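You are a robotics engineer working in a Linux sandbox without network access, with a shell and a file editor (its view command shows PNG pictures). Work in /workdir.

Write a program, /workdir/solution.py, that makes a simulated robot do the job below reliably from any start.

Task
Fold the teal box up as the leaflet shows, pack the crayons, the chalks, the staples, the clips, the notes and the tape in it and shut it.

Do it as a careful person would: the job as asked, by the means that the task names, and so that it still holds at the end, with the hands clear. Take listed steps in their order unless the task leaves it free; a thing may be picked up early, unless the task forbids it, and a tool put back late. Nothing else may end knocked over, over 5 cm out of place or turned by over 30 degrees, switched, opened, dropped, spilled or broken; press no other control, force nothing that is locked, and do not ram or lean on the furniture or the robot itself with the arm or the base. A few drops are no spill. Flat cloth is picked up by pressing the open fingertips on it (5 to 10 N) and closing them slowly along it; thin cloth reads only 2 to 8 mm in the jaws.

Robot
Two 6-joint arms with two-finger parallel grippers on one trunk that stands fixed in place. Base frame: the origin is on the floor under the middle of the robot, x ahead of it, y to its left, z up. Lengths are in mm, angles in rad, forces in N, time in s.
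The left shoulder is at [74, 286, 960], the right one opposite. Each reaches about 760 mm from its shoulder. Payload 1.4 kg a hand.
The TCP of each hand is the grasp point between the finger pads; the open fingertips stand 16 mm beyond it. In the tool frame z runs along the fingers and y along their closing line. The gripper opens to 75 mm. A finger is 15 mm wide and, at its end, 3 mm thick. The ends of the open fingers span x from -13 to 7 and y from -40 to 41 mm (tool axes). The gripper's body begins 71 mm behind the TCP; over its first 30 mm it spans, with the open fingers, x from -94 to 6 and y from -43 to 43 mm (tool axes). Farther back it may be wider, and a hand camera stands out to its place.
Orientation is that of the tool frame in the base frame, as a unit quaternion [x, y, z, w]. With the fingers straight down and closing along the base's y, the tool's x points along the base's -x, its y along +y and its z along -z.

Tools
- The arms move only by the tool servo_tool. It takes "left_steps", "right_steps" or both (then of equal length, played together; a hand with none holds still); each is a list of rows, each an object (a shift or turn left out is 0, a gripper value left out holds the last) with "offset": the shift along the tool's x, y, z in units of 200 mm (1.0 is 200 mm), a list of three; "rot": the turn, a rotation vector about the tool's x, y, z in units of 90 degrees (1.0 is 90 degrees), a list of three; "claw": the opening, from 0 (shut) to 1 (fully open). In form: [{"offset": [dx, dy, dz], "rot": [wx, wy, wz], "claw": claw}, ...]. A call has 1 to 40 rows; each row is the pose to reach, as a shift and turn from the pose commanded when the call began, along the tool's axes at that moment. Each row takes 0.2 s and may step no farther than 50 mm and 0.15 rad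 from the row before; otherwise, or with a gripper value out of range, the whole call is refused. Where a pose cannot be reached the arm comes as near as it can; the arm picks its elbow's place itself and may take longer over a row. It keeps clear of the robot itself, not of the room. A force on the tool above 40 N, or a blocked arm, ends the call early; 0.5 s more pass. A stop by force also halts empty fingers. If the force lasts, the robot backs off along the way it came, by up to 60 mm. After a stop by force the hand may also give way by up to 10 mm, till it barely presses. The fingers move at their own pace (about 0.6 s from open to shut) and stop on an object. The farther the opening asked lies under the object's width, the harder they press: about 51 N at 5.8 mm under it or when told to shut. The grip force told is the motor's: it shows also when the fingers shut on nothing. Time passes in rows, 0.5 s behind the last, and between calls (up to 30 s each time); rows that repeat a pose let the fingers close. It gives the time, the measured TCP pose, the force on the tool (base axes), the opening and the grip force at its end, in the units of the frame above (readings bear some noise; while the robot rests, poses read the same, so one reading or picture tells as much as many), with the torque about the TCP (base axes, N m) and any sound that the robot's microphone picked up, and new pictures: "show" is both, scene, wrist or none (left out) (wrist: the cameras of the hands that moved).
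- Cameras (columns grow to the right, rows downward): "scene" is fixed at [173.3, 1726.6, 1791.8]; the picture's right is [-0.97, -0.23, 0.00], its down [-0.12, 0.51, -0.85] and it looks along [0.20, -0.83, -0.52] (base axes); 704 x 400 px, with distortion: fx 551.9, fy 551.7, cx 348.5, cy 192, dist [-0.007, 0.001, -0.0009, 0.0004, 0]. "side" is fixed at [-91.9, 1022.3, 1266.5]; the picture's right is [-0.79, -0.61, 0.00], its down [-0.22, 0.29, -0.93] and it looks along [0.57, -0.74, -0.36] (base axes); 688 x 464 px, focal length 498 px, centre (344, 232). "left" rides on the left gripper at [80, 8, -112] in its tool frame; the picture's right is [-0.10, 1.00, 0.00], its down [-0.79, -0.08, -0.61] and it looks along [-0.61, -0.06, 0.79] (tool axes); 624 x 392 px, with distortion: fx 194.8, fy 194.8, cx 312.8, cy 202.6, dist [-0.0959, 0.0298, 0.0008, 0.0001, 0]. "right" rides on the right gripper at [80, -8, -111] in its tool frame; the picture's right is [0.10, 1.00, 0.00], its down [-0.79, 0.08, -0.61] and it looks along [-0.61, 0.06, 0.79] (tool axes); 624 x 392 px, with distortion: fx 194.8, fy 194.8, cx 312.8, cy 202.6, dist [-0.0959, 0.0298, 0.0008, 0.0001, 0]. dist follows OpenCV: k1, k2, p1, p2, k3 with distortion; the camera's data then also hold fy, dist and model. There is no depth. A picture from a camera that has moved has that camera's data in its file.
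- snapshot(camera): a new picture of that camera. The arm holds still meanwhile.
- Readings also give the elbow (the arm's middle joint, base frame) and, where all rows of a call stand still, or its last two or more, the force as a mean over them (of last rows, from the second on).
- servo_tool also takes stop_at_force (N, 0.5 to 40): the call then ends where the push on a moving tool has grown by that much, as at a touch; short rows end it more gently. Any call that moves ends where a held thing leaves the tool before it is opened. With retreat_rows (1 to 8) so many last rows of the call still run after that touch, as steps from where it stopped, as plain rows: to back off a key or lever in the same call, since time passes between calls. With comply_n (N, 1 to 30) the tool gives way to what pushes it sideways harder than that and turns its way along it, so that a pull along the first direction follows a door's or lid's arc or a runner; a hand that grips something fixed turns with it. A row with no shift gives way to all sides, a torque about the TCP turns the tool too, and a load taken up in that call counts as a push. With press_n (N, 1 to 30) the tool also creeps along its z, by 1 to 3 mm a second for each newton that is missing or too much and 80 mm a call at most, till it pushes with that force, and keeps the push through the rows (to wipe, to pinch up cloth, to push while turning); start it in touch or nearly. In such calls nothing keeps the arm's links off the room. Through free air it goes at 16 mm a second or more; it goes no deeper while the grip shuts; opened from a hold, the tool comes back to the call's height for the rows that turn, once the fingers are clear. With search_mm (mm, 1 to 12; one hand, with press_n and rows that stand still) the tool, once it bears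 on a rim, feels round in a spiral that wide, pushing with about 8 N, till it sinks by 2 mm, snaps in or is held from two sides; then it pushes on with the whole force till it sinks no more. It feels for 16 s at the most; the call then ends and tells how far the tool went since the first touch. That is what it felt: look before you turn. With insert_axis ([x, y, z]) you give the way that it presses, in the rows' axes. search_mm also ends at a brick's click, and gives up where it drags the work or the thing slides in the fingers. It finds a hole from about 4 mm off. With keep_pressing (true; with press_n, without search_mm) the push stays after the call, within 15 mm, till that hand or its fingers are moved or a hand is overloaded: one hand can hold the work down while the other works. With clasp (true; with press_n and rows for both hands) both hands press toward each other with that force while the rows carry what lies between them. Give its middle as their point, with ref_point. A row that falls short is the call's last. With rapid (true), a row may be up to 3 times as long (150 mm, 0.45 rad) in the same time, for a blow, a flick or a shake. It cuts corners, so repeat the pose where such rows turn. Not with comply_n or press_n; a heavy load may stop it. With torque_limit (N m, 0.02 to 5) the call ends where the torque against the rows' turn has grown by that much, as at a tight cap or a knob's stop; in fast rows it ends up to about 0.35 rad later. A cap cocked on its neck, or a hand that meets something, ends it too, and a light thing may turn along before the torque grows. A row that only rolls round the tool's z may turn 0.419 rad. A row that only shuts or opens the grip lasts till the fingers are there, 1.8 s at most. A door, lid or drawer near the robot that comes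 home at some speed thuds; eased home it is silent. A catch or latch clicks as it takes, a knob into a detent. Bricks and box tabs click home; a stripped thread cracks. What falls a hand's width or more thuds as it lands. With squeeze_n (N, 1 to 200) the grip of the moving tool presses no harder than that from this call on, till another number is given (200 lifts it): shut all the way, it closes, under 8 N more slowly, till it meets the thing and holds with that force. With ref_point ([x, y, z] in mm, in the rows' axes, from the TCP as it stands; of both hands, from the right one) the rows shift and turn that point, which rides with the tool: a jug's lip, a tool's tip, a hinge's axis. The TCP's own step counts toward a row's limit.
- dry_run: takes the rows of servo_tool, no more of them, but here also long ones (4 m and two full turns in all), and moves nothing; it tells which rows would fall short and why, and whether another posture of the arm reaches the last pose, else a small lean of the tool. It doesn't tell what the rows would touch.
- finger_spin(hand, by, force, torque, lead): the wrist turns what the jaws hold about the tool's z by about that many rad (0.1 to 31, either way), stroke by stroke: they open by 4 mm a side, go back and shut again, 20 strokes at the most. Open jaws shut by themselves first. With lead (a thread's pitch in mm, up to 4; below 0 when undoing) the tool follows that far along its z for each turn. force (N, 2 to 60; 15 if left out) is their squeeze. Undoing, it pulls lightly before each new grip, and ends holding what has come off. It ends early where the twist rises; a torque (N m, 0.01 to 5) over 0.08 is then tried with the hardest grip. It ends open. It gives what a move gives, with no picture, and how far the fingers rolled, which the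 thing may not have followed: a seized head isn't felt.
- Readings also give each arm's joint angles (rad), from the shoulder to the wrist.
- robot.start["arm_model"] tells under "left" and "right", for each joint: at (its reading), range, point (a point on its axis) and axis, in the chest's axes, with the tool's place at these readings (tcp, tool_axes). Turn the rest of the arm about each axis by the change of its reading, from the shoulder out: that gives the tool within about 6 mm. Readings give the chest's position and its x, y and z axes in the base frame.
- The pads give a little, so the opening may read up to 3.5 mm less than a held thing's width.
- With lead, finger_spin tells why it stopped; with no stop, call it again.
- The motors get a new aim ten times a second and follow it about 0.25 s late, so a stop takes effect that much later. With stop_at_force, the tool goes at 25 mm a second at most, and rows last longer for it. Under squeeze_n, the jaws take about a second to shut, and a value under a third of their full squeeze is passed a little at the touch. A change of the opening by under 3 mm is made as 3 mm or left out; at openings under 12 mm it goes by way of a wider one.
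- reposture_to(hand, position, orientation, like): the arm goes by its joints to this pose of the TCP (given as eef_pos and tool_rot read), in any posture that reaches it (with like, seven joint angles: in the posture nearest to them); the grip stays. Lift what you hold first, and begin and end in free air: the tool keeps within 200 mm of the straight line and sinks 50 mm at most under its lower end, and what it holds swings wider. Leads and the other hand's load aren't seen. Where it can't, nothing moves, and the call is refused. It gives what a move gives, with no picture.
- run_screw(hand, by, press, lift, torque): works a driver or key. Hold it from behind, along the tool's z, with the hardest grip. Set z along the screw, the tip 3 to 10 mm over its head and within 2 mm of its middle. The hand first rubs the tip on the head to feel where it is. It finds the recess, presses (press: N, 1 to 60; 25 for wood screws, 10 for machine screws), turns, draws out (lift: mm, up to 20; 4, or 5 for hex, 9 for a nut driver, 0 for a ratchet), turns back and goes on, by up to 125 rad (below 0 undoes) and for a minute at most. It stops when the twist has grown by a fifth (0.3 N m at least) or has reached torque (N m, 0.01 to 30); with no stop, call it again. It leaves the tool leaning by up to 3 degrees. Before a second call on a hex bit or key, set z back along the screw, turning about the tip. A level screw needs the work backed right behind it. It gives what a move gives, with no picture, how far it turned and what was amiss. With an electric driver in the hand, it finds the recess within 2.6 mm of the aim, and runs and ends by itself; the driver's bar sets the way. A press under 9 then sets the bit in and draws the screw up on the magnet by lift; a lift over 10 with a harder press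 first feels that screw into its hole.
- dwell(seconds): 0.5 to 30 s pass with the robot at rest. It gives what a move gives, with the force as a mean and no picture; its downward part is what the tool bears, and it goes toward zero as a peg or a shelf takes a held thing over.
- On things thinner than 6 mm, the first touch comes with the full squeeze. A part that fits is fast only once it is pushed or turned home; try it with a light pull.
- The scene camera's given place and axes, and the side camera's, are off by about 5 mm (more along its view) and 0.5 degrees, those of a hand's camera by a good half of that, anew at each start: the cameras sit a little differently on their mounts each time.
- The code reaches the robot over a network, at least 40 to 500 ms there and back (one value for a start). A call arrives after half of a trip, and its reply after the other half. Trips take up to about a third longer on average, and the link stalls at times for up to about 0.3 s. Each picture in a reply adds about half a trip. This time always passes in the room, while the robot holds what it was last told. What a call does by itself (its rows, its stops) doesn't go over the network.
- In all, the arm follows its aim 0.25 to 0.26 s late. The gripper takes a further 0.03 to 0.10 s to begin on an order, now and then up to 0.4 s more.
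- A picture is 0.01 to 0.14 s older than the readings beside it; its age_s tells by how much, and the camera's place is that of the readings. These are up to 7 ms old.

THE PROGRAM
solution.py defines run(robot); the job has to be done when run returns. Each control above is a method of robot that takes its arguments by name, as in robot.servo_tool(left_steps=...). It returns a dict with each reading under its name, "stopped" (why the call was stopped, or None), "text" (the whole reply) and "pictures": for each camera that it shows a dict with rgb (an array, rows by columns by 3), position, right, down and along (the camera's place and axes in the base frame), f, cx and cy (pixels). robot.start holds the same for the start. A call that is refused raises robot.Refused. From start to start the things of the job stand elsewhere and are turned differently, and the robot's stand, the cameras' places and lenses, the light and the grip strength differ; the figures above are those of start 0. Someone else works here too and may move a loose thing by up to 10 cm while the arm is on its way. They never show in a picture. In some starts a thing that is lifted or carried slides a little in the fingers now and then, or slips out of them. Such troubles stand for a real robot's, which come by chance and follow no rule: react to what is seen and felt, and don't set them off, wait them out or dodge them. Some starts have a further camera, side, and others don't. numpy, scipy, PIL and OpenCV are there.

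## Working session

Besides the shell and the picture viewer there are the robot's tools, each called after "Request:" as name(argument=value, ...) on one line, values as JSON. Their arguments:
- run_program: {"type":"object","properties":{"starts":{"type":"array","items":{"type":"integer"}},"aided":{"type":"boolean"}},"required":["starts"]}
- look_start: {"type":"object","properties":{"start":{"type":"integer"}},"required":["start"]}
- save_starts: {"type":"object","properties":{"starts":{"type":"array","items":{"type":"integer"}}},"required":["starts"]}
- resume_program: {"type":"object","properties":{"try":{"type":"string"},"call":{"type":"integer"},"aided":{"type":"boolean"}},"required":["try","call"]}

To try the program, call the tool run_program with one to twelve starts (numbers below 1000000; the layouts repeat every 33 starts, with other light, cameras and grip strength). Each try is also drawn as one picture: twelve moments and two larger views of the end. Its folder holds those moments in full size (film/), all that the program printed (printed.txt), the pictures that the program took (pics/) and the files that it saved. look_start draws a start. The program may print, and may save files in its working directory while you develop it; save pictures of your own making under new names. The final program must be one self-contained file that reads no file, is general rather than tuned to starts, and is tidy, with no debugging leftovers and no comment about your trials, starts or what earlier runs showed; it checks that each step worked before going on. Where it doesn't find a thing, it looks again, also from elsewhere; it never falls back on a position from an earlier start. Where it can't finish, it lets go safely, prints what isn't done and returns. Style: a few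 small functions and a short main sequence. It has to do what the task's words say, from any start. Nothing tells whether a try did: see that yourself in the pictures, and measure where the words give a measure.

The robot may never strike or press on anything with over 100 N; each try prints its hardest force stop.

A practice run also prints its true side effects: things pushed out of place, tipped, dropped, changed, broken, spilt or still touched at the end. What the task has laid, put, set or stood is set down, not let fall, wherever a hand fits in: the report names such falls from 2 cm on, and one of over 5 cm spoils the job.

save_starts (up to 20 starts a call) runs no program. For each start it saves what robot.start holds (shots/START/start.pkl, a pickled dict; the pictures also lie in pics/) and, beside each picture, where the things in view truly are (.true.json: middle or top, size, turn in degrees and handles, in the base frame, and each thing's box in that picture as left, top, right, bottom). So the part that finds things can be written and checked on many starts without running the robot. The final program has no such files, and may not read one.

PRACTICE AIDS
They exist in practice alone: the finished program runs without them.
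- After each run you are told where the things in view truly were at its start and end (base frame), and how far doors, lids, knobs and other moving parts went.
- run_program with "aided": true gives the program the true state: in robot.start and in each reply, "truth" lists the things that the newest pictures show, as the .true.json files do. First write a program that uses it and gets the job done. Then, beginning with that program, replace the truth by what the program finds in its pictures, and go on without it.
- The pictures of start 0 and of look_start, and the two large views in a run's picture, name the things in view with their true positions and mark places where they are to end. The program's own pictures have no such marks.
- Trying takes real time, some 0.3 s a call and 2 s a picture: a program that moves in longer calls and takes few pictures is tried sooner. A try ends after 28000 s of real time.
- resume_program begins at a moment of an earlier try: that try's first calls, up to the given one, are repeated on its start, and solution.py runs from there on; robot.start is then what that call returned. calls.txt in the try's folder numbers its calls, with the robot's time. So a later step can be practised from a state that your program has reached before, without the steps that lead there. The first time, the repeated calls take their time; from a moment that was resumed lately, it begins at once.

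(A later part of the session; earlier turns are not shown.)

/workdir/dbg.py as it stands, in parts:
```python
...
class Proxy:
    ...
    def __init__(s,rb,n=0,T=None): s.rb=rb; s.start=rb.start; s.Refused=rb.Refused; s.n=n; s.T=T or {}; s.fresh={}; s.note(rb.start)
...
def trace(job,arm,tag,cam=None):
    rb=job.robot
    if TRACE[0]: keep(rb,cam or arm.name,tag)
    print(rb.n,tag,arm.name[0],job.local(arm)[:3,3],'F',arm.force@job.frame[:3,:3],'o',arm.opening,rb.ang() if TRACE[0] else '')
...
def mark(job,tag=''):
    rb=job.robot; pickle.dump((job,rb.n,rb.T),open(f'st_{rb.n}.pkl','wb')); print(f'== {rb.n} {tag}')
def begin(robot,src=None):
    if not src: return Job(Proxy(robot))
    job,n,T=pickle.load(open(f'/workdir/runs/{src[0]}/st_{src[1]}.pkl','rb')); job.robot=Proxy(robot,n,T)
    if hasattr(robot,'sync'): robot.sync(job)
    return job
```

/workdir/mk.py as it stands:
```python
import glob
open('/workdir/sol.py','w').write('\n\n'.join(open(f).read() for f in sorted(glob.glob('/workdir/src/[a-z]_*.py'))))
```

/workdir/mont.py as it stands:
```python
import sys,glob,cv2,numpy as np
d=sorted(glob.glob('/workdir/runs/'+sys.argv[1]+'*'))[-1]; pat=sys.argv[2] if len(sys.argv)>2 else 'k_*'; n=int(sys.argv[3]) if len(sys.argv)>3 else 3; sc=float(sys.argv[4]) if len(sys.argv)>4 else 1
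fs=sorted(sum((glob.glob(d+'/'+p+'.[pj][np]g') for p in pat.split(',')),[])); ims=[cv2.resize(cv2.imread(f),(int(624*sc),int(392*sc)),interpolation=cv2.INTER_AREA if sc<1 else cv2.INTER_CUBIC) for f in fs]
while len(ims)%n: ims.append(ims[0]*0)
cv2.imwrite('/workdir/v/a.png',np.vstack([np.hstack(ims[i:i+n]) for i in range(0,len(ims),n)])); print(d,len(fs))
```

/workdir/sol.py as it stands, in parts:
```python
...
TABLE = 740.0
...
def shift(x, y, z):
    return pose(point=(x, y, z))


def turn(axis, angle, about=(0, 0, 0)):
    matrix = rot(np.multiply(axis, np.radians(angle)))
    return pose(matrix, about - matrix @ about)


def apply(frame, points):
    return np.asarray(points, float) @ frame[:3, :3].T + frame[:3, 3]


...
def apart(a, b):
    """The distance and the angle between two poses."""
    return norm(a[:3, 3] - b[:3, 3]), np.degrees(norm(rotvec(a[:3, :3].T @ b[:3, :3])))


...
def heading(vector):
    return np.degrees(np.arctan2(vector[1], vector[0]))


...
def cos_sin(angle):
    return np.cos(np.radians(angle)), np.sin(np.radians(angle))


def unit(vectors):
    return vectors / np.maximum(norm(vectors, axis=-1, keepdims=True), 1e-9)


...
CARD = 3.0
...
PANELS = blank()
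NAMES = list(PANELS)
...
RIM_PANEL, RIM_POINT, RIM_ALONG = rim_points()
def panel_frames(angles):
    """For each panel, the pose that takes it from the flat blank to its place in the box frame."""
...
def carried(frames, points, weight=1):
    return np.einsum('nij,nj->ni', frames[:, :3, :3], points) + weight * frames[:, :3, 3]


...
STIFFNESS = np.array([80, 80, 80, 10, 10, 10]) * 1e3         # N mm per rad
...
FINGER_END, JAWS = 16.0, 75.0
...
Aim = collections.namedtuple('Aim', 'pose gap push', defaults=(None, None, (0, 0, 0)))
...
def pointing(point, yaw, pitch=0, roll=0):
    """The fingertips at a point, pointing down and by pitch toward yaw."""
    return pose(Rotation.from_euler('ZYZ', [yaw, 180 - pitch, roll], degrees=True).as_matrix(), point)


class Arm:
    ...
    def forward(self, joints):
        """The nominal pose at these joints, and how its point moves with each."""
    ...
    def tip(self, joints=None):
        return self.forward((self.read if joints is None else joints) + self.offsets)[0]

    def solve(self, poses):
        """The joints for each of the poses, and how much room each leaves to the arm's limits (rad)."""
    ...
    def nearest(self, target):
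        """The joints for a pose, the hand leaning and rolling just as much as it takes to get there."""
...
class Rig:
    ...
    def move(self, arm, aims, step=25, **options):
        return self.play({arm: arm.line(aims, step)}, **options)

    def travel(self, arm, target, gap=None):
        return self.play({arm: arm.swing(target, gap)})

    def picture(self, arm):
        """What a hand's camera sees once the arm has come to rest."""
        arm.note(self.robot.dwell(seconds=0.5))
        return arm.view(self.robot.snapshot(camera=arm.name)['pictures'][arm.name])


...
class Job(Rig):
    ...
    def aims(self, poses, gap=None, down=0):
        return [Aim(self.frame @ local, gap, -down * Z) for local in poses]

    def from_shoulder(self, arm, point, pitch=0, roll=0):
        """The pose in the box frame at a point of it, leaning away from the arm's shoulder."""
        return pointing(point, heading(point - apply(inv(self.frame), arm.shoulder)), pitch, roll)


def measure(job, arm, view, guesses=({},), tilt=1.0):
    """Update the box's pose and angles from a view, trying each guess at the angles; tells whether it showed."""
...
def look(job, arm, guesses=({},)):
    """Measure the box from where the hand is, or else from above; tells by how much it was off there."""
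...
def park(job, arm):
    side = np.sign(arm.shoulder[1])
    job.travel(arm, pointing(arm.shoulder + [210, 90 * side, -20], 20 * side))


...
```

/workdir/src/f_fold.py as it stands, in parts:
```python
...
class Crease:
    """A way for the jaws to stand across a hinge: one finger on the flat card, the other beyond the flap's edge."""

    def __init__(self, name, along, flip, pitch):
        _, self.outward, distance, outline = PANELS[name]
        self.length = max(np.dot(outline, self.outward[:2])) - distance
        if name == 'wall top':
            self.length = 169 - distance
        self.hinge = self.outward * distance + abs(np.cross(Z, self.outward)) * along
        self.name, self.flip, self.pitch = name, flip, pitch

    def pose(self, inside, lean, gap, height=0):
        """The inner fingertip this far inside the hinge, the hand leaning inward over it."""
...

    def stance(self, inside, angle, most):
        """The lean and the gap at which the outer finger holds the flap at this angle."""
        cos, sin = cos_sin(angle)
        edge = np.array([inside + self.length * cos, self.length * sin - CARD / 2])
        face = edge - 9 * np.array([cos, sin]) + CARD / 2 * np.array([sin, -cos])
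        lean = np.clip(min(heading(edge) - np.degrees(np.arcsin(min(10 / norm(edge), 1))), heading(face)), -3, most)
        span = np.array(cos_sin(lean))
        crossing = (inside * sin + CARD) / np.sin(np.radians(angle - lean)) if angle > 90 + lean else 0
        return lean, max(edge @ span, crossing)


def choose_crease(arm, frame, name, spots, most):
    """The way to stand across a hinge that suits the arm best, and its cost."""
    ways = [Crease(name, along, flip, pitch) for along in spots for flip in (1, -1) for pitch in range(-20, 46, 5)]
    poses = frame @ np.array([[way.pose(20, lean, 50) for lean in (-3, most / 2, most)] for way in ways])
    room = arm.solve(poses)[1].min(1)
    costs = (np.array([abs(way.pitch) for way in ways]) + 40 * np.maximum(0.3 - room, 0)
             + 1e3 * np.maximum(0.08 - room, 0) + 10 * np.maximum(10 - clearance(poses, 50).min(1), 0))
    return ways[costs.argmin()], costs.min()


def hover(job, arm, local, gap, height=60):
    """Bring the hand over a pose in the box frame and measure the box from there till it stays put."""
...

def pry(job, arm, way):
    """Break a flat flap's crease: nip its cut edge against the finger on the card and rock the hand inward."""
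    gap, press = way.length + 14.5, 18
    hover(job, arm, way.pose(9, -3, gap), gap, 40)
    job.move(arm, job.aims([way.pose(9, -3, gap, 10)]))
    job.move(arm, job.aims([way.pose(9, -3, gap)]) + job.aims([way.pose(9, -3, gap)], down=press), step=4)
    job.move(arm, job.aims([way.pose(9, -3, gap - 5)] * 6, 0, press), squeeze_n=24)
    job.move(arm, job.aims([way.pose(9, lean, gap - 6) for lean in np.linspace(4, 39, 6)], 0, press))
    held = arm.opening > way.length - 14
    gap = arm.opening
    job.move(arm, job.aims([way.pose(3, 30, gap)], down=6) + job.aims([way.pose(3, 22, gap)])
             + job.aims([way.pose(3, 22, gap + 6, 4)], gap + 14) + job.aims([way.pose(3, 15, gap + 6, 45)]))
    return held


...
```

```bash
cd /workdir; python3 - <<'E'
s=open('src/f_fold.py').read()
a=s.index("    def stance("); b=s.index("def choose_crease")
s=s[:a]+'''    def stance(self, inside, angle, depth):
        """The lean and the gap at which the outer finger holds the flap at this angle, its edge that far up the pad."""
        cos, sin = cos_sin(angle)
        edge = np.array([inside + self.length * cos, self.length * sin - CARD / 2])
        face = edge - 9 * np.array([cos, sin]) + CARD / 2 * np.array([sin, -cos])
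        lean = heading(edge) - np.degrees(np.arcsin(min(depth / norm(edge), 1)))
        lean = np.clip(heading(face) if angle > 125 else min(lean, heading(face)), -3, self.most)
        crossing = (inside * sin + CARD) / np.sin(np.radians(angle - lean)) if angle > 90 + lean else 0
        return lean, max(edge @ cos_sin(lean), crossing)


'''+s[b:]
s=s.replace("def __init__(self, name, along, flip, pitch):","def __init__(self, name, along, flip, pitch, most):").replace("self.name, self.flip, self.pitch = name, flip, pitch","self.name, self.flip, self.pitch, self.most = name, flip, pitch, most").replace("Crease(name, along, flip, pitch) for","Crease(name, along, flip, pitch, most) for")
s=s[:s.index("def pry(")]+'''def stand(job, arm, way, inside, lean, gap, press):
    """Set the inner finger down on the card and press."""
    hover(job, arm, way.pose(inside, lean, gap), gap, 45)
    job.move(arm, job.aims([way.pose(inside, lean, gap, 10)]))
    job.move(arm, job.aims([way.pose(inside, lean, gap)]) + job.aims([way.pose(inside, lean, gap)], down=press), step=4)


def let_go(job, arm, way, inside, angle, depth):
    """Let the flap spring back from this angle and lift the hand off it."""
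    back = [way.stance(inside, part, depth) for part in np.linspace(angle, spring_back(angle), 5)]
    job.move(arm, [Aim(job.frame @ way.pose(inside, lean, gap + 2), gap + 2, -5 * Z) for lean, gap in back])
    lean, gap = back[-1][0], min(back[-1][1] + 14, JAWS)
    job.move(arm, job.aims([way.pose(inside, lean, gap)], gap) + job.aims(
        [way.pose(inside, lean, gap, 6), way.pose(inside, lean, gap) @ shift(0, 0, -45), way.pose(20, 10, gap, 65)]))


def spring_back(angle):
    return max(0.6 * (angle - 15), 0)


def pry(job, arm, way):
    """Break a flat flap's crease: nip its cut edge against the finger on the card and rock the hand inward."""
    gap, press = way.length + 14.5, 18
    stand(job, arm, way, 9, -3, gap, press)
    job.move(arm, job.aims([way.pose(9, -3, gap - 5)] * 6, 0, press), squeeze_n=24)
    job.move(arm, job.aims([way.pose(9, lean, gap - 6) for lean in np.linspace(4, 32, 5)], 0, press))
    job.move(arm, job.aims([way.pose(9, way.most, gap - 7)], 0, press), squeeze_n=12)
    trace(job, arm, 'pry')
    let_go(job, arm, way, 9, 1.15 * way.most, 2)
    return spring_back(1.15 * way.most)


def fold_over(job, arm, way, end):
    """Stand one finger on the card and carry the raised flap over with the other, like a pair of compasses."""
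    start, press = job.angles[way.name], 24
    depth = min(way.length * cos_sin(start)[1], 24)
    inside = max(spot for spot in range(10, 50) if way.stance(spot, start, depth)[1] < JAWS - 5)
    lean, gap = way.stance(inside, start, depth)
    if way.length - inside * cos_sin(way.most)[1] > depth + 5:
        end = next(angle for angle in range(int(start), 180) if way.stance(inside, angle, depth)[0] >= way.most)
    print('  inside', inside, 'depth', round(depth), 'end', end)
    stand(job, arm, way, inside, lean, JAWS, press)
    job.move(arm, job.aims([way.pose(inside, lean, gap)] * 4, gap - 6, press), squeeze_n=8)
    for first, last, squeeze in ((start, min(end, 110), 8), (110, end, 16)):
        if last > first:
            stances = [way.stance(inside, angle, depth) for angle in np.r_[first:last:6, [last] * 3]]
            job.move(arm, [Aim(job.frame @ way.pose(inside, lean, gap), max(gap - 6, 0), -press * Z)
                           for lean, gap in stances], squeeze_n=squeeze)
            trace(job, arm, f'fold {last} {stances[-1][0]:.0f} {stances[-1][1]:.0f}')
    let_go(job, arm, way, inside, end, depth)
    return spring_back(end)


def crease(job, name, spots, end, wanted, most=50):
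    """Bend a flap of the flat card over so far that it comes to rest at the wanted angle or beyond."""
    arm = job.left
    for _ in range(3):
        way, cost = choose_crease(arm, job.frame, name, spots, most)
        print(way.hinge, way.flip, way.pitch, cost)
        start = job.angles[name]
        hoped = pry(job, arm, way) if start < 8 else fold_over(job, arm, way, end)
        look(job, arm, [{name: angle} for angle in (start, (start + hoped) / 2, hoped)])
        if job.angles[name] >= wanted:
            return
'''
open('src/f_fold.py','w').write(s)
E
python3 mk.py
cat > solution.py <<'E'
import sys; sys.path.insert(0,'/workdir')
from dbg import *
def run(robot):
    job=begin(robot,('025_start15',26))
    for name in ('left side','right side'):
        crease(job,name,(-30,0,30),142,70); mark(job)
    crease(job,'left wing',(175,190),175,90,45); mark(job)
E
python3 mock.py 15 | cut -c1-150 | tail -12; python3 - <<'E'
from dbg import *
for n,a,d,m in (('left side',28,19,50),('left wing',36,14,45),('left wing',49,24,45)):
    w=Crease(n,0,1,0,m); print([ (t,*np.round(w.stance(a,t,d)).astype(int).tolist()) for t in range(20,180,12)])
E
```

```text
113 pry l [-69.57 140.42 -80.13] F [0. 0. 0.] o 0.0  box 409,184,741 -99 t0
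117 seel ok 0.99 d[ 0.85  0.12 -0.92] |  box 409,184,741 -99 t0
[-102.3  175.     0. ] -1 15 19.26949874102945
120 seel ok 0.99 d[-0.57 -0.2   0.18] |  box 409,184,741 -99 t0
126 pry l [-69.82 139.92 -80.05] F [0. 0. 0.] o 0.0  box 409,184,741 -99 t0
130 seel ok 0.99 d[0.47 0.18 0.14] |  box 409,184,741 -99 t0
[-102.3  175.     0. ] -1 15 18.894879333895865
133 seel ok 1.00 d[-0.34 -0.2   0.13] |  box 409,184,741 -99 t0
139 pry l [-69.73 140.21 -80.12] F [0. 0. 0.] o 0.0  box 409,184,741 -99 t0
143 seel ok 1.00 d[0.46 0.3  0.15] |  box 409,184,741 -99 t0
== 143 
rows 412
[(20, -3, 70), (32, 3, 68), (44, 10, 65), (56, 17, 62), (68, 24, 58), (80, 31, 53), (92, 37, 48), (104, 44, 42), (116, 50, 35), (128, 50, 26), (140, 50, 17), (152, 50, 17), (164, 50, 12), (176, 50, 6)]
[(20, -2, 70), (32, 3, 68), (44, 9, 66), (56, 14, 62), (68, 20, 58), (80, 25, 53), (92, 29, 48), (104, 33, 41), (116, 36, 35), (128, 45, 29), (140, 45, 26), (152, 45, 21), (164, 39, 16), (176, 13, 19)]
[(20, -3, 83), (32, -3, 79), (44, 0, 76), (56, 4, 72), (68, 8, 67), (80, 11, 61), (92, 13, 54), (104, 14, 51), (116, 12, 48), (128, 33, 42), (140, 32, 36), (152, 27, 32), (164, 19, 29), (176, 5, 40)]
```

Request:
resume_program(try="runs/025_start15", call=26, aided=true)

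```text
start 15: the program crashed; ended at 51 s after 0 calls; force stops 0; side effects: none; picture: runs/026_start15/film.png
truly, at the start (base frame, mm): teal box middle [409.0, 184.0, 741.0], turned -99.0 degrees; crayons middle [448.0, -168.0, 761.0], turned 40.0 degrees; teal box inside top [410.0, 183.0, 743.0], turned -99.0 degrees; chalks middle [532.0, -97.0, 761.0], turned 40.0 degrees; staples middle [504.0, -235.0, 760.0], turned 40.0 degrees; clips middle [589.0, -165.0, 761.0], turned 40.0 degrees; notes middle [561.0, -303.0, 761.0], turned 40.0 degrees; tape middle [645.0, -232.0, 761.0], turned 40.0 degrees; teal box right front ear middle [290.0, 73.0, 741.0], turned to -0.0 degrees (shut 90.0, open 0.0); teal box right side middle [387.0, 56.0, 741.0], turned to 0.0 degrees (shut 90.0, open 0.0); teal box front wall middle [313.0, 200.0, 741.0], turned to -0.0 degrees (shut 90.0, open 0.0); teal box wall top middle [288.0, 204.0, 741.0], turned to -0.0 degrees (shut 90.0, open 0.0); teal box inner wall middle [263.0, 208.0, 741.0], turned to -0.0 degrees (shut 90.0, open 0.0); teal box right back ear middle [482.0, 41.0, 741.0], turned to 0.0 degrees (shut 90.0, open 0.0); teal box back wall middle [504.0, 168.0, 741.0], turned to -0.0 degrees (shut 90.0, open 0.0); teal box left front ear middle [332.0, 327.0, 741.0], turned to -0.0 degrees (shut 90.0, open 0.0)
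truly, at the end (base frame, mm): teal box middle [409.0, 184.0, 741.0], turned -99.0 degrees; crayons middle [448.0, -168.0, 761.0], turned 40.0 degrees; teal box inside top [410.0, 183.0, 743.0], turned -99.0 degrees; chalks middle [532.0, -97.0, 761.0], turned 40.0 degrees; staples middle [504.0, -235.0, 760.0], turned 40.0 degrees; clips middle [589.0, -165.0, 761.0], turned 40.0 degrees; notes middle [561.0, -303.0, 761.0], turned 40.0 degrees; tape middle [645.0, -232.0, 761.0], turned 40.0 degrees; teal box left front ear middle [332.0, 327.0, 741.0], turned to -0.0 degrees (shut 90.0, open 0.0); teal box left side middle [430.0, 311.0, 741.0], turned to 0.0 degrees (shut 90.0, open 0.0); teal box inner wall middle [263.0, 208.0, 741.0], turned to -0.0 degrees (shut 90.0, open 0.0); teal box wall top middle [288.0, 204.0, 741.0], turned to -0.0 degrees (shut 90.0, open 0.0); teal box front wall middle [313.0, 200.0, 741.0], turned to -0.0 degrees (shut 90.0, open 0.0); teal box left back ear middle [525.0, 295.0, 741.0], turned to 0.0 degrees (shut 90.0, open 0.0); teal box right front ear middle [290.0, 73.0, 741.0], turned to -0.0 degrees (shut 90.0, open 0.0); teal box back wall middle [504.0, 168.0, 741.0], turned to -0.0 degrees (shut 90.0, open 0.0)
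truly, parts that move: teal box right front ear turns from 90 (shut) to 0 (open) degrees: -0 at the start, -0 to -0 on the way, -0 at the end; teal box right side turns from 90 (shut) to 0 (open) degrees: 0 at the start, 0 to 0 on the way, 0 at the end; teal box front wall turns from 90 (shut) to 0 (open) degrees: -0 at the start, -0 to -0 on the way, -0 at the end; teal box wall top turns from 90 (shut) to 0 (open) degrees: -0 at the start, -0 to -0 on the way, -0 at the end; teal box inner wall turns from 90 (shut) to 0 (open) degrees: -0 at the start, -0 to -0 on the way, -0 at the end; teal box right back ear turns from 90 (shut) to 0 (open) degrees: 0 at the start, 0 to 0 on the way, 0 at the end; teal box back wall turns from 90 (shut) to 0 (open) degrees: -0 at the start, -0 to -0 on the way, -0 at the end; teal box left front ear turns from 90 (shut) to 0 (open) degrees: -0 at the start, -0 to -0 on the way, -0 at the end
Traceback (most recent call last):
  File "solution.py", line 4, in run
    job=begin(robot,('025_start15',26))
  File "/workdir/dbg.py", line 51, in begin
    if hasattr(robot,'sync'): robot.sync(job)
                              ~~~~~~~~~~^^^^^
TypeError: Robot.__getattr__.<locals>.call() takes 0 positional arguments but 1 was given
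```

```bash
cd /workdir; sed -i "s/if hasattr(robot,'sync'): robot.sync(job)/if type(robot).__name__=='Mock': robot.sync(job)/" dbg.py; python3 - <<'E'
s=open('src/f_fold.py').read()
s=s.replace("lean = np.clip(heading(face) if angle > 125 else min(lean, heading(face)), -3, self.most)","lean = np.clip(min(max(lean, angle - 90), heading(face)), -3, self.most)")
open('src/f_fold.py','w').write(s)
E
python3 mk.py
```

```text
(no output)
```

Request:
resume_program(try="runs/025_start15", call=26, aided=true)

```text
start 15: the program ran to its end; ended at 239 s after 107 calls; force stops 0; side effects: none; picture: runs/027_start15/film.png
truly, at the start (base frame, mm): teal box middle [409.0, 184.0, 741.0], turned -99.0 degrees; crayons middle [448.0, -168.0, 761.0], turned 40.0 degrees; teal box inside top [410.0, 183.0, 743.0], turned -99.0 degrees; chalks middle [532.0, -97.0, 761.0], turned 40.0 degrees; staples middle [504.0, -235.0, 760.0], turned 40.0 degrees; clips middle [589.0, -165.0, 761.0], turned 40.0 degrees; notes middle [561.0, -303.0, 761.0], turned 40.0 degrees; tape middle [645.0, -232.0, 761.0], turned 40.0 degrees; teal box right front ear middle [290.0, 73.0, 741.0], turned to -0.0 degrees (shut 90.0, open 0.0); teal box right side middle [387.0, 56.0, 741.0], turned to 0.0 degrees (shut 90.0, open 0.0); teal box front wall middle [313.0, 200.0, 741.0], turned to -0.0 degrees (shut 90.0, open 0.0); teal box wall top middle [288.0, 204.0, 741.0], turned to -0.0 degrees (shut 90.0, open 0.0); teal box inner wall middle [263.0, 208.0, 741.0], turned to -0.0 degrees (shut 90.0, open 0.0); teal box right back ear middle [482.0, 41.0, 741.0], turned to 0.0 degrees (shut 90.0, open 0.0); teal box back wall middle [504.0, 168.0, 741.0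], turned to -0.0 degrees (shut 90.0, open 0.0); teal box left front ear middle [332.0, 327.0, 741.0], turned to -0.0 degrees (shut 90.0, open 0.0)
truly, at the end (base frame, mm): teal box middle [403.0, 173.0, 742.0], turned -103.0 degrees; crayons middle [448.0, -168.0, 761.0], turned 40.0 degrees; teal box inside top [404.0, 173.0, 743.0], turned -103.0 degrees; chalks middle [532.0, -97.0, 761.0], turned 40.0 degrees; staples middle [504.0, -235.0, 760.0], turned 40.0 degrees; clips middle [589.0, -165.0, 761.0], turned 40.0 degrees; notes middle [561.0, -303.0, 761.0], turned 40.0 degrees; tape middle [645.0, -232.0, 761.0], turned 40.0 degrees; teal box left lid wing middle [616.0, 245.0, 742.0], turned to 0.1 degrees (shut 90.0, open 0.0); teal box left back ear middle [522.0, 259.0, 763.0], turned to 0.1 degrees (shut 90.0, open 0.0); teal box lid middle [586.0, 129.0, 741.0], turned to 0.0 degrees (shut 90.0, open 0.0); teal box back wall middle [497.0, 151.0, 742.0], turned to -0.0 degrees (shut 90.0, open 0.0); teal box lid flap middle [670.0, 109.0, 742.0], turned to 0.3 degrees (shut 90.0, open 0.0); teal box left side middle [429.0, 282.0, 764.0], turned to 77.4 degrees (shut 90.0, open 0.0); teal box right back ear middle [470.0, 42.0, 763.0], turned to 0.3 degrees (shut 90.0, open 0.0); teal box right lid wing middle [561.0, 13.0, 742.0], turned to 0.1 degrees (shut 90.0, open 0.0)
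truly, parts that move: teal box right front ear turns from 90 (shut) to 0 (open) degrees: -0 at the start, -12.5 to 0.2 on the way, 0.1 at the end; teal box right side turns from 90 (shut) to 0 (open) degrees: 0 at the start, 0 to 140.4 on the way, 75.7 at the end; teal box front wall turns from 90 (shut) to 0 (open) degrees: -0 at the start, -0 to 0.4 on the way, 0.1 at the end; teal box wall top turns from 90 (shut) to 0 (open) degrees: -0 at the start, -0 to -0 on the way, -0 at the end; teal box inner wall turns from 90 (shut) to 0 (open) degrees: -0 at the start, -0 to -0 on the way, -0 at the end; teal box right back ear turns from 90 (shut) to 0 (open) degrees: 0 at the start, -12.5 to 0.4 on the way, 0.3 at the end; teal box back wall turns from 90 (shut) to 0 (open) degrees: -0 at the start, -0.1 to 0.1 on the way, -0 at the end; teal box left front ear turns from 90 (shut) to 0 (open) degrees: -0 at the start, -13 to 0.1 on the way, 0.1 at the end
21.3] F [-4.2 -2.6 18.4] o 40.3 ls:54 box 409,184,741 -99 t0
39 seel ok 0.76 d[-0.6 -0.6  0.8] ls:23 | ls:24 box 409,180,741 -99 t0
[-106.5  -30.     0. ] -1 0 0.0
  inside 28 depth 18 end 113
42 seel ok 0.72 d[-0.4 -1.1  0.4] ls:24 | ls:24 box 409,180,741 -99 t0
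47 fold 110 49 39 l [-87.9 -31.1  14.8] F [-1.9 -1.1 25.7] o 32.5 ls:117 box 409,181,741 -99 t0
49 fold 113 50 38 l [-87.5 -31.   14. ] F [-1.7 -0.9 25.5] o 29.8 ls:121 box 409,181,741 -99 t0
53 seel ok 0.90 d[ 0.2 -0.8 -0.2] ls:67 | ls:67 box 410,178,742 -99 t0
[-106.5  -30.     0. ] -1 0 0.0
  inside 44 depth 24 end 142
56 seel ok 0.90 d[-0.3 -1.4  0.3] ls:68 | ls:67 box 410,178,742 -99 t0
61 fold 110 27 44 l [-77.7 -30.4  10.6] F [-3.  -1.2 25.4] o 39.1 ls:117 box 410,178,741 -99 t0
63 fold 142 50 30 l [-71.4 -29.3  12.5] F [-2.8 -0.3 23. ] o 23.6 ls:141 lfe:-13 lbe:-13 box 410,178,741 -99 t0
67 seel ok 0.85 d[-0.7  0.4  0. ] ls:78 | ls:78 box 409,177,742 -99 t0
== 67 
[106.5 -30.    0. ] 1 0 0.0
70 seel ok 0.88 d[ 1.1 -2.   2. ] ls:78 |  box 409,177,742 -99 t0
76 pry l [118.3 -35.2  19.1] F [ 5.4  0.  18.2] o 39.1 rs:52 ls:78 box 410,177,741 -99 t0
80 seel ok 0.84 d[1.5 3.3 0.4] rs:25 ls:77 | rs:23 box 412,181,741 -99 t0
[106.5 -30.    0. ] 1 0 0.0
  inside 29 depth 20 end 142
83 seel ok 0.78 d[-0.8  1.6  0.1] rs:25 ls:77 | rs:23 box 412,181,741 -99 t0
88 fold 110 45 39 l [ 89.5 -33.6  11.6] F [ 1.9  0.6 25.4] o 31.3 rs:115 ls:78 box 412,181,741 -99 t0
90 fold 142 50 21 l [ 83.8 -33.6   6.1] F [ 1.1  0.5 21.8] o 13.9 rs:140 rfe:-12 rbe:-12 ls:78 box 412,181,741 -99 t0
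94 seel ok 0.97 d[ 1.2  1.4 -0.8] rs:76 ls:77 | rs:76 box 414,183,741 -99 t0
== 94 
[-102.3  175.     0. ] -1 20 20.0
97 seel ok 0.96 d[1.7 3.5 4.7] rs:77 ls:77 | ls:78 box 414,183,741 -99 t0
103 pry l [-106.7  176.8    1.2] F [-2.3  0.  13.9] o 0.0 ls:77 box 414,185,742 -99 t0
107 seel ok 0.97 d[ 0.6 -6.  -1.7] rs:77 ls:78 | ls:77 box 411,180,742 -100 t0
[-102.3  175.     0. ] -1 20 20.0
110 seel ok 0.95 d[-2.5 -0.8  2.5] rs:77 ls:78 | ls:77 box 411,180,742 -100 t0
116 pry l [-105.8  176.5   -0. ] F [-3.  -1.3 14.4] o 0.0 ls:77 box 411,181,742 -100 t0
120 seel ok 0.97 d[ 2.2 -5.8 -2.6] rs:77 ls:78 | ls:77 box 408,177,742 -102 t0
[-102.3  175.     0. ] -1 15 19.684807650015237
123 seel ok 0.94 d[ 0.9 -0.4  2.5] rs:77 ls:78 | ls:77 box 408,177,742 -102 t0
129 pry l [-107.6  177.2   -0.1] F [-3.9 -0.4 13.7] o 0.0 ls:77 box 409,179,742 -101 t0
133 seel ok 0.98 d[ -2.  -10.   -1.8] rs:77 ls:78 | ls:77 box 403,173,742 -103 t0
== 133
```

```bash
cd /workdir; python3 mont.py 027 'k_094*,k_097*,k_103*,k_107*' 2 1.2
```

```text
/workdir/runs/027_start15 4
```

View /workdir/v/a.png

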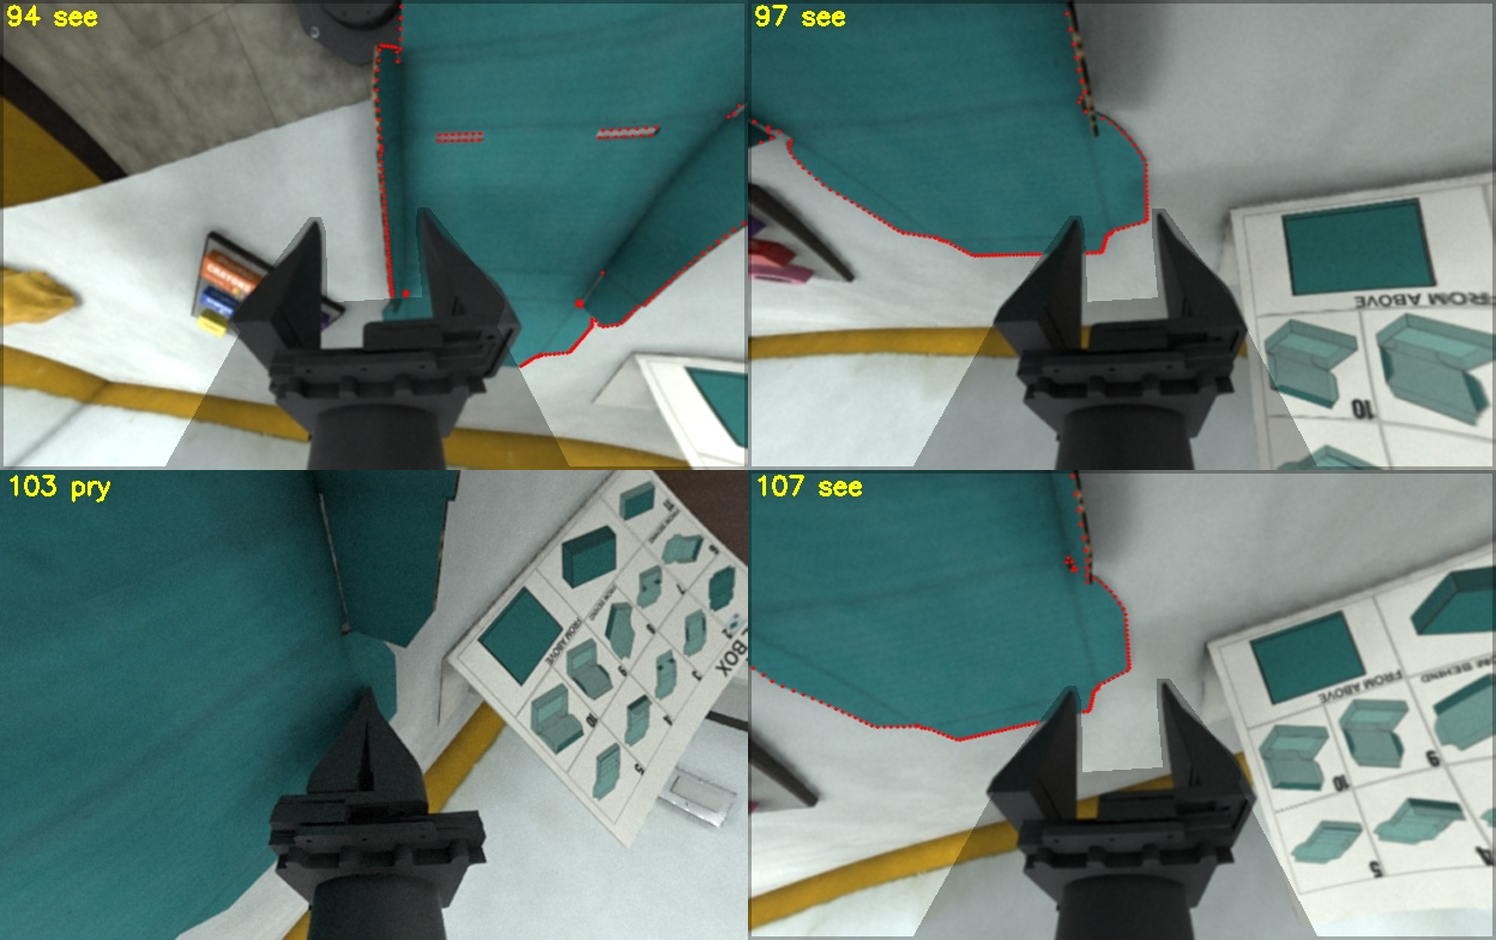

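```bash
cd /workdir; cat > solution.py <<'E'
import sys; sys.path.insert(0,'/workdir')
from dbg import *
def run(robot):
    job=begin(robot,('027_start15',94)); arm=job.left; VERB[0]=0
    for l0,press,S,ins,pitch in ((-3,18,24,9,20),(-7,26,24,9,20),(-7,26,36,4,20),(-7,26,24,9,12)):
        way=Crease('left wing',175,-1,pitch,45); gap=way.length+ins+5.5
        print('---',l0,press,S,ins,pitch)
        stand(job,arm,way,ins,l0,gap,press); v=job.picture(arm); F=job.frame; measure(job,arm,v); 
        G=job.frame; print('A',apply(inv(G)@arm.tip(),[5,-arm.opening/2,0]),'B',apply(inv(G)@arm.tip(),[5,arm.opening/2,0]),arm.force); job.frame=F
        job.move(arm, job.aims([way.pose(ins, l0, gap - 5)] * 6, 0, press), squeeze_n=S); trace(job,arm,'sq')
        job.move(arm, job.aims([way.pose(ins, lean, gap - 6) for lean in np.linspace(4, 32, 5)], 0, press)); trace(job,arm,'rot')
        let_go(job,arm,way,ins,36,2); look(job,arm,[{'left wing':a} for a in (0,15)])
        if job.angles['left wing']>8: break
    mark(job)
E
```

```text
(no output)
```

Request:
resume_program(try="runs/027_start15", call=94, aided=true)

```text
start 15: the program ran to its end; ended at 292 s after 70 calls; force stops 1, the hardest at 40 N; side effects: none; picture: runs/028_start15/film.png
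truly, at the start (base frame, mm): teal box middle [409.0, 184.0, 741.0], turned -99.0 degrees; crayons middle [448.0, -168.0, 761.0], turned 40.0 degrees; teal box inside top [410.0, 183.0, 743.0], turned -99.0 degrees; chalks middle [532.0, -97.0, 761.0], turned 40.0 degrees; staples middle [504.0, -235.0, 760.0], turned 40.0 degrees; clips middle [589.0, -165.0, 761.0], turned 40.0 degrees; notes middle [561.0, -303.0, 761.0], turned 40.0 degrees; tape middle [645.0, -232.0, 761.0], turned 40.0 degrees; teal box right front ear middle [290.0, 73.0, 741.0], turned to -0.0 degrees (shut 90.0, open 0.0); teal box right side middle [387.0, 56.0, 741.0], turned to 0.0 degrees (shut 90.0, open 0.0); teal box front wall middle [313.0, 200.0, 741.0], turned to -0.0 degrees (shut 90.0, open 0.0); teal box wall top middle [288.0, 204.0, 741.0], turned to -0.0 degrees (shut 90.0, open 0.0); teal box inner wall middle [263.0, 208.0, 741.0], turned to -0.0 degrees (shut 90.0, open 0.0); teal box right back ear middle [482.0, 41.0, 741.0], turned to 0.0 degrees (shut 90.0, open 0.0); teal box back wall middle [504.0, 168.0, 741.0], turned to -0.0 degrees (shut 90.0, open 0.0); teal box left front ear middle [332.0, 327.0, 741.0], turned to -0.0 degrees (shut 90.0, open 0.0)
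truly, at the end (base frame, mm): teal box middle [397.0, 160.0, 742.0], turned -108.0 degrees; crayons middle [448.0, -168.0, 761.0], turned 40.0 degrees; teal box inside top [399.0, 160.0, 743.0], turned -108.0 degrees; chalks middle [532.0, -97.0, 761.0], turned 40.0 degrees; staples middle [504.0, -235.0, 760.0], turned 40.0 degrees; clips middle [589.0, -165.0, 761.0], turned 40.0 degrees; notes middle [561.0, -303.0, 761.0], turned 40.0 degrees; tape middle [645.0, -232.0, 761.0], turned 40.0 degrees; teal box left lid wing middle [616.0, 215.0, 742.0], turned to 0.1 degrees (shut 90.0, open 0.0); teal box left back ear middle [523.0, 237.0, 763.0], turned to 0.1 degrees (shut 90.0, open 0.0); teal box lid middle [577.0, 102.0, 742.0], turned to 0.0 degrees (shut 90.0, open 0.0); teal box back wall middle [490.0, 131.0, 742.0], turned to -0.0 degrees (shut 90.0, open 0.0); teal box lid flap middle [660.0, 76.0, 742.0], turned to 0.3 degrees (shut 90.0, open 0.0); teal box left side middle [432.0, 266.0, 764.0], turned to 77.2 degrees (shut 90.0, open 0.0); teal box right back ear middle [455.0, 24.0, 763.0], turned to 0.3 degrees (shut 90.0, open 0.0); teal box right lid wing middle [543.0, -12.0, 741.0], turned to -0.0 degrees (shut 90.0, open 0.0)
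truly, parts that move: teal box right front ear turns from 90 (shut) to 0 (open) degrees: -0 at the start, -12.5 to 0.2 on the way, 0.1 at the end; teal box right side turns from 90 (shut) to 0 (open) degrees: 0 at the start, 0 to 140.4 on the way, 75.2 at the end; teal box front wall turns from 90 (shut) to 0 (open) degrees: -0 at the start, -0 to 0.4 on the way, 0.1 at the end; teal box wall top turns from 90 (shut) to 0 (open) degrees: -0 at the start, -0 to -0 on the way, -0 at the end; teal box inner wall turns from 90 (shut) to 0 (open) degrees: -0 at the start, -0 to -0 on the way, -0 at the end; teal box right back ear turns from 90 (shut) to 0 (open) degrees: 0 at the start, -12.5 to 0.4 on the way, 0.3 at the end; teal box back wall turns from 90 (shut) to 0 (open) degrees: -0 at the start, -0.1 to 0.1 on the way, -0 at the end; teal box left front ear turns from 90 (shut) to 0 (open) degrees: -0 at the start, -13 to 0.1 on the way, 0.1 at the end
--- -3 18 24 9 20
A [-94.2 174.5   4. ] B [-146.3  174.6    1.3] [ 2.6 -0.3 20. ]
103 sq l [-121.5  176.2    0.5] F [-2.8  1.2 18.3] o 30.1 llw:2 ls:77 box 414,185,742 -99 t0
105 rot l [-109.9  175.6    0.8] F [-1.6 -0.4 14. ] o 0.0 ls:77 box 414,185,742 -99 t0
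--- -7 26 24 9 20
A [-94.  175.6   6.9] B [-144.5  176.4    1.4] [-2.1 -0.4  3.1]
118 sq l [-118.2  177.7    5. ] F [ 0.8 -2.8  1.9] o 18.9 ls:77 box 406,175,741 -103 t0
120 rot l [-87.5 181.9   7.8] F [-0.5 -6.3  1.1] o 0.0 ls:77 box 403,170,742 -104 t0
124 seel BAD 1.00 d[0. 0. 0.] rs:77 ls:77 | ls:77 box 404,168,742 -106 t0
--- -7 26 36 4 20
A [-104.2  178.2    6.1] B [-150.5  178.8    1.7] [-4.2  0.3  2.8]
138 sq l [-126.3  179.2    8.6] F [-0.3  1.   1. ] o 0.0 ls:77 box 402,164,742 -107 t0
140 rot l [-99.7 174.6   8.5] F [-0.3 -8.8  4.7] o 0.0 ls:77 box 398,162,742 -108 t0
144 seel BAD 1.00 d[0. 0. 0.] rs:76 ls:77 | ls:77 box 400,161,742 -108 t0
--- -7 26 24 9 12
  ! 154 ['stopped in row 12 (left hand): the force on the tool passed its limit at 40 N (the readings are from after the stop); the commanded pose is now the me']
A [-104.2  193.6   20.1] B [-154.9  195.    17.2] [-3.   0.3 -0.4]
158 sq l [-126.4  185.5   -1.7] F [-3.1  3.3 23.3] o 17.1 ls:77 box 399,161,742 -108 t0
  ! 159 ['stopped in row 8 (left hand): the arm was blocked (hand on something outside); the commanded pose is now the measured one']
160 rot l [-120.7  186.6    9. ] F [-0.3 -4.7  1.8] o 0.0 ls:77 box 399,162,742 -108 t0
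== 164
```

```bash
cd /workdir; sed -n '98,122p' runs/028_start15/calls.txt | cut -c1-260; python3 - <<'E'
from dbg import *
job,n,T=pickle.load(open('runs/027_start15/st_94.pkl','rb')); a=job.left
for pitch,l0,press in ((20,-3,18),(20,-7,26),(12,-7,26)):
    way=Crease('left wing',175,-1,pitch,45); P=job.frame@way.pose(9,l0,51); q=a.nearest(P); d=a.forward(q)[1]@(-press*Z)/STIFFNESS; C=a.forward(q+d)[0]
    print(q*57.3,d*57.3,apart(a.forward(q)[0],C),(a.solve(C[None])[0]+a.offsets-q-d)*57.3)
E
```

```text
98 179.4 s servo_tool
99 182.2 s servo_tool
100 183.4 s dwell
101 183.7 s snapshot
102 186.7 s servo_tool
103 187.0 s snapshot
104 189.4 s servo_tool
105 189.8 s snapshot
106 192.7 s servo_tool
107 194.9 s servo_tool
108 196.2 s dwell
109 196.6 s snapshot
110 198.9 s servo_tool
111 200.3 s dwell
112 200.6 s snapshot
113 202.4 s servo_tool
114 205.7 s servo_tool
115 207.5 s dwell
116 207.8 s snapshot
117 210.4 s servo_tool
118 210.8 s snapshot
119 213.2 s servo_tool
120 213.5 s snapshot
121 216.8 s servo_tool
122 219.0 s servo_tool
[ 1.8 64.5 57.2 37.  84.1 -5.8] [ 0.   6.8  3.8  5.4  1.4 -0.3] (np.float64(109.78944145903299), np.float64(15.989218249870932)) [[ 0. -0. -0.  0. -0.  0.]]
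[ 0.4 65.5 55.8 38.  79.9 -5.8] [ 0.   9.9  5.4  7.3  3.8 -0.8] (np.float64(154.9751976485773), np.float64(22.73349601184089)) [[ 0. -0. -0.  0. -0.  0.]]
[ 0.8 79.5 27.2 59.9 80.9 -6.7] [ 0.   9.8  5.   2.5  3.4 -0.8] (np.float64(134.32589375789425), np.float64(17.575341486301102)) [[ 0. -0. -0.  0. -0.  0.]]
```

```bash
cd /workdir; cat > src/g_tray.py <<'E'
# ---------------------------------------------------------------- two-handed folds

BALLS = np.array([(0, 0, -8, 9), (-12, 0, -35, 22), (-30, 0, -70, 42), (-10, 0, -115, 52), (-60, 0, -115, 52),
                  (80, 0, -130, 38), (-44, 0, -185, 48), (-44, 0, -250, 52)], float)


def balls_at(poses):
    """The middles of the balls that stand for a hand, in each of the poses."""
    return np.swapaxes(poses[..., :3, :3] @ BALLS[:, :3].T + poses[..., :3, 3:], -1, -2)


def hold(job, arm, others, rows):
    """Press the box's floor down with shut fingers, as far as may be from the other hand in its poses."""
    wanted = [job.frame @ job.from_shoulder(arm, np.array([x, y, CARD]), 0) @ turn(X, tilt) @ turn(Y, -pitch) @ turn(Z, roll)
              for x in (-60, -30, 0, 30, 60) for y in rows for tilt in (-20, 0, 20) for pitch in (10, 25, 40)
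              for roll in (-45, 0, 45)]
    poses = np.array([arm.tip(arm.nearest(spot)) for spot in wanted if arm.solve(spot)[1] > -0.6])
    mine = balls_at(poses)
    apart_ = norm(mine[:, :, None, None] - balls_at(job.frame @ np.array(others)), axis=-1)
    hands = (apart_ - BALLS[:, 3, None, None] - BALLS[:, 3]).min((1, 2, 3))
    rim = apply(job.frame, carried(panel_frames(job.angles)[RIM_PANEL], RIM_POINT))
    walls = (norm(mine[:, :, None] - rim[rim[:, 2] > TABLE + 10], axis=-1) - BALLS[:, 3, None]).min((1, 2))
    room = np.minimum(arm.solve(poses)[1], arm.solve(shift(0, 0, -40) @ poses)[1])
    score = np.minimum(hands, 50) + 4 * np.minimum(walls - 8, 0) + 60 * np.minimum(room, 0.3) + 20 * -poses[:, 2, 2]
    best = score.argmax()
    spot = poses[best]
    print('  hold', (inv(job.frame) @ spot)[:3, 3], spot[:3, 2].round(2), hands[best].round(), walls[best].round(), room[best].round(2))
    job.travel(arm, shift(0, 0, 90) @ spot, 0)
    job.move(arm, [Aim(shift(0, 0, 10) @ spot)])
    job.move(arm, [Aim(spot), Aim(spot, None, -13 * Z)], step=4, squeeze_n=200)


def lift_off(job, arm):
    job.move(arm, [Aim(), Aim(shift(0, 0, 8) @ arm.goal), Aim(shift(0, 0, 100) @ arm.goal)])


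def ear_path(job, arm, name, end):
    """The poses in which shut fingers behind an ear sweep it round to this angle."""
    side, outward = PANELS[name][:2]
    sign, paths = PANELS[side][1][0], []
    for fin in (1, -1):
        path = []
        for angle in np.linspace(-22, end, 13):
            frame = panel_frames({**job.angles, side: 84, name: angle})[NAMES.index(name)]
            point = apply(frame, X * sign * 121 + outward * 114 - Z * 4)
            path.append(job.frame @ pointing(point, heading(fin * frame[:3, :3] @ outward)))
        reached = [arm.tip(arm.nearest(spot)) for spot in path]
        paths.append((sum(apart(a, b)[1] for a, b in zip(path, reached)), [inv(job.frame) @ spot for spot in reached]))
    return min(paths, key=lambda path: path[0])[1]


def fold_ears(job, end):
    """Fold both ears at one end in, each with the hand on its side while the other hand holds the floor."""
    for arm, holder in (job.arms, job.arms[::-1]):
        name = f'{arm.name} {end} ear'
        path = ear_path(job, arm, name, 135)
        park(job, holder)
        hover(job, arm, path[0], 0, 70)
        hold(job, holder, path, (10, 30, 50) if end == 'front' else (-30, -10, 10))
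        job.move(arm, job.aims(path), step=15)
        trace(job, arm, 'ear')
        job.move(arm, job.aims(path[:5:-1] + [shift(0, 0, 70) @ path[6]]))
        lift_off(job, holder)
        park(job, holder)
        look(job, arm, [{name: angle} for angle in (10, 40, 70)])


def straddle(along, flip, outer, inner):
    """The pose with the fingertips at two points (y, z) across the front wall, and the gap between them."""
    span = np.r_[0, np.subtract(outer, inner)]
    across = flip * -X
    down = np.cross(-X, unit(span)) * -1
    return pose(np.array([across, np.cross(down, across), down]).T, np.r_[along, np.add(outer, inner) / 2]), norm(span)
E
python3 mk.py; cat > solution.py <<'E'
import sys; sys.path.insert(0,'/workdir')
from dbg import *
def run(robot):
    job=begin(robot,('027_start15',94)); arm=job.left
    fold_ears(job,'front'); mark(job)
    park(job,job.right)
    name='wall top'; way,cost=choose_crease(arm,job.frame,name,(-20,0,20),45); print(way.hinge,way.flip,way.pitch,cost)
    pry(job,arm,way); look(job,arm,[{name:a} for a in (0,20)]); mark(job)
    if job.angles[name]>8:
        fold_over(job,arm,way,178); look(job,arm,[{name:a,'inner wall':b} for a,b in ((45,45),(80,10),(50,10))]); mark(job)
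E
python3 mock.py 15 | cut -c1-150 | tail -22
```

```text
98 seel ok 0.99 d[0.26 0.35 0.99] rs:76 ls:77 |  box 409,184,741 -99 t0
  hold [59.95 50.    3.07] [ 0.05  0.52 -0.85] 37.0 7.0 0.36
103 ear l [-69.86 -27.56  19.77] F [0. 0. 0.] o 0.0  box 409,184,741 -99 t0
108 seel ok 1.00 d[-0.65  0.16 -0.23] rs:76 ls:78 |  box 409,184,741 -99 t0
112 seer ok 0.99 d[ 0.09 -1.03 -0.07] rs:76 ls:77 |  box 409,184,741 -99 t0
  hold [-59.99  50.04   3.17] [ 0.12 -0.36 -0.92] 27.0 19.0 1.04
117 ear r [ 77.62 -33.41  19.23] F [0. 0. 0.] o 0.0  box 409,184,741 -99 t0
122 seer ok 0.99 d[-0.53  0.19  0.62] rs:76 rfe:3 ls:78 |  box 409,184,741 -99 t0
== 122 
[ -20.  -119.1   -0. ] -1 0 4.562536948253946
126 seel ok 0.93 d[-0.26  0.28 -0.28] rs:76 rfe:3 ls:77 |  box 409,184,741 -99 t0
132 pry l [-27.86 -63.93 -48.41] F [0. 0. 0.] o 0.0  box 409,184,741 -99 t0
136 seel ok 0.98 d[ 0.93  1.17 -0.  ] rs:76 rfe:3 ls:78 |  box 409,184,741 -99 t0
== 136 
rows 338
```

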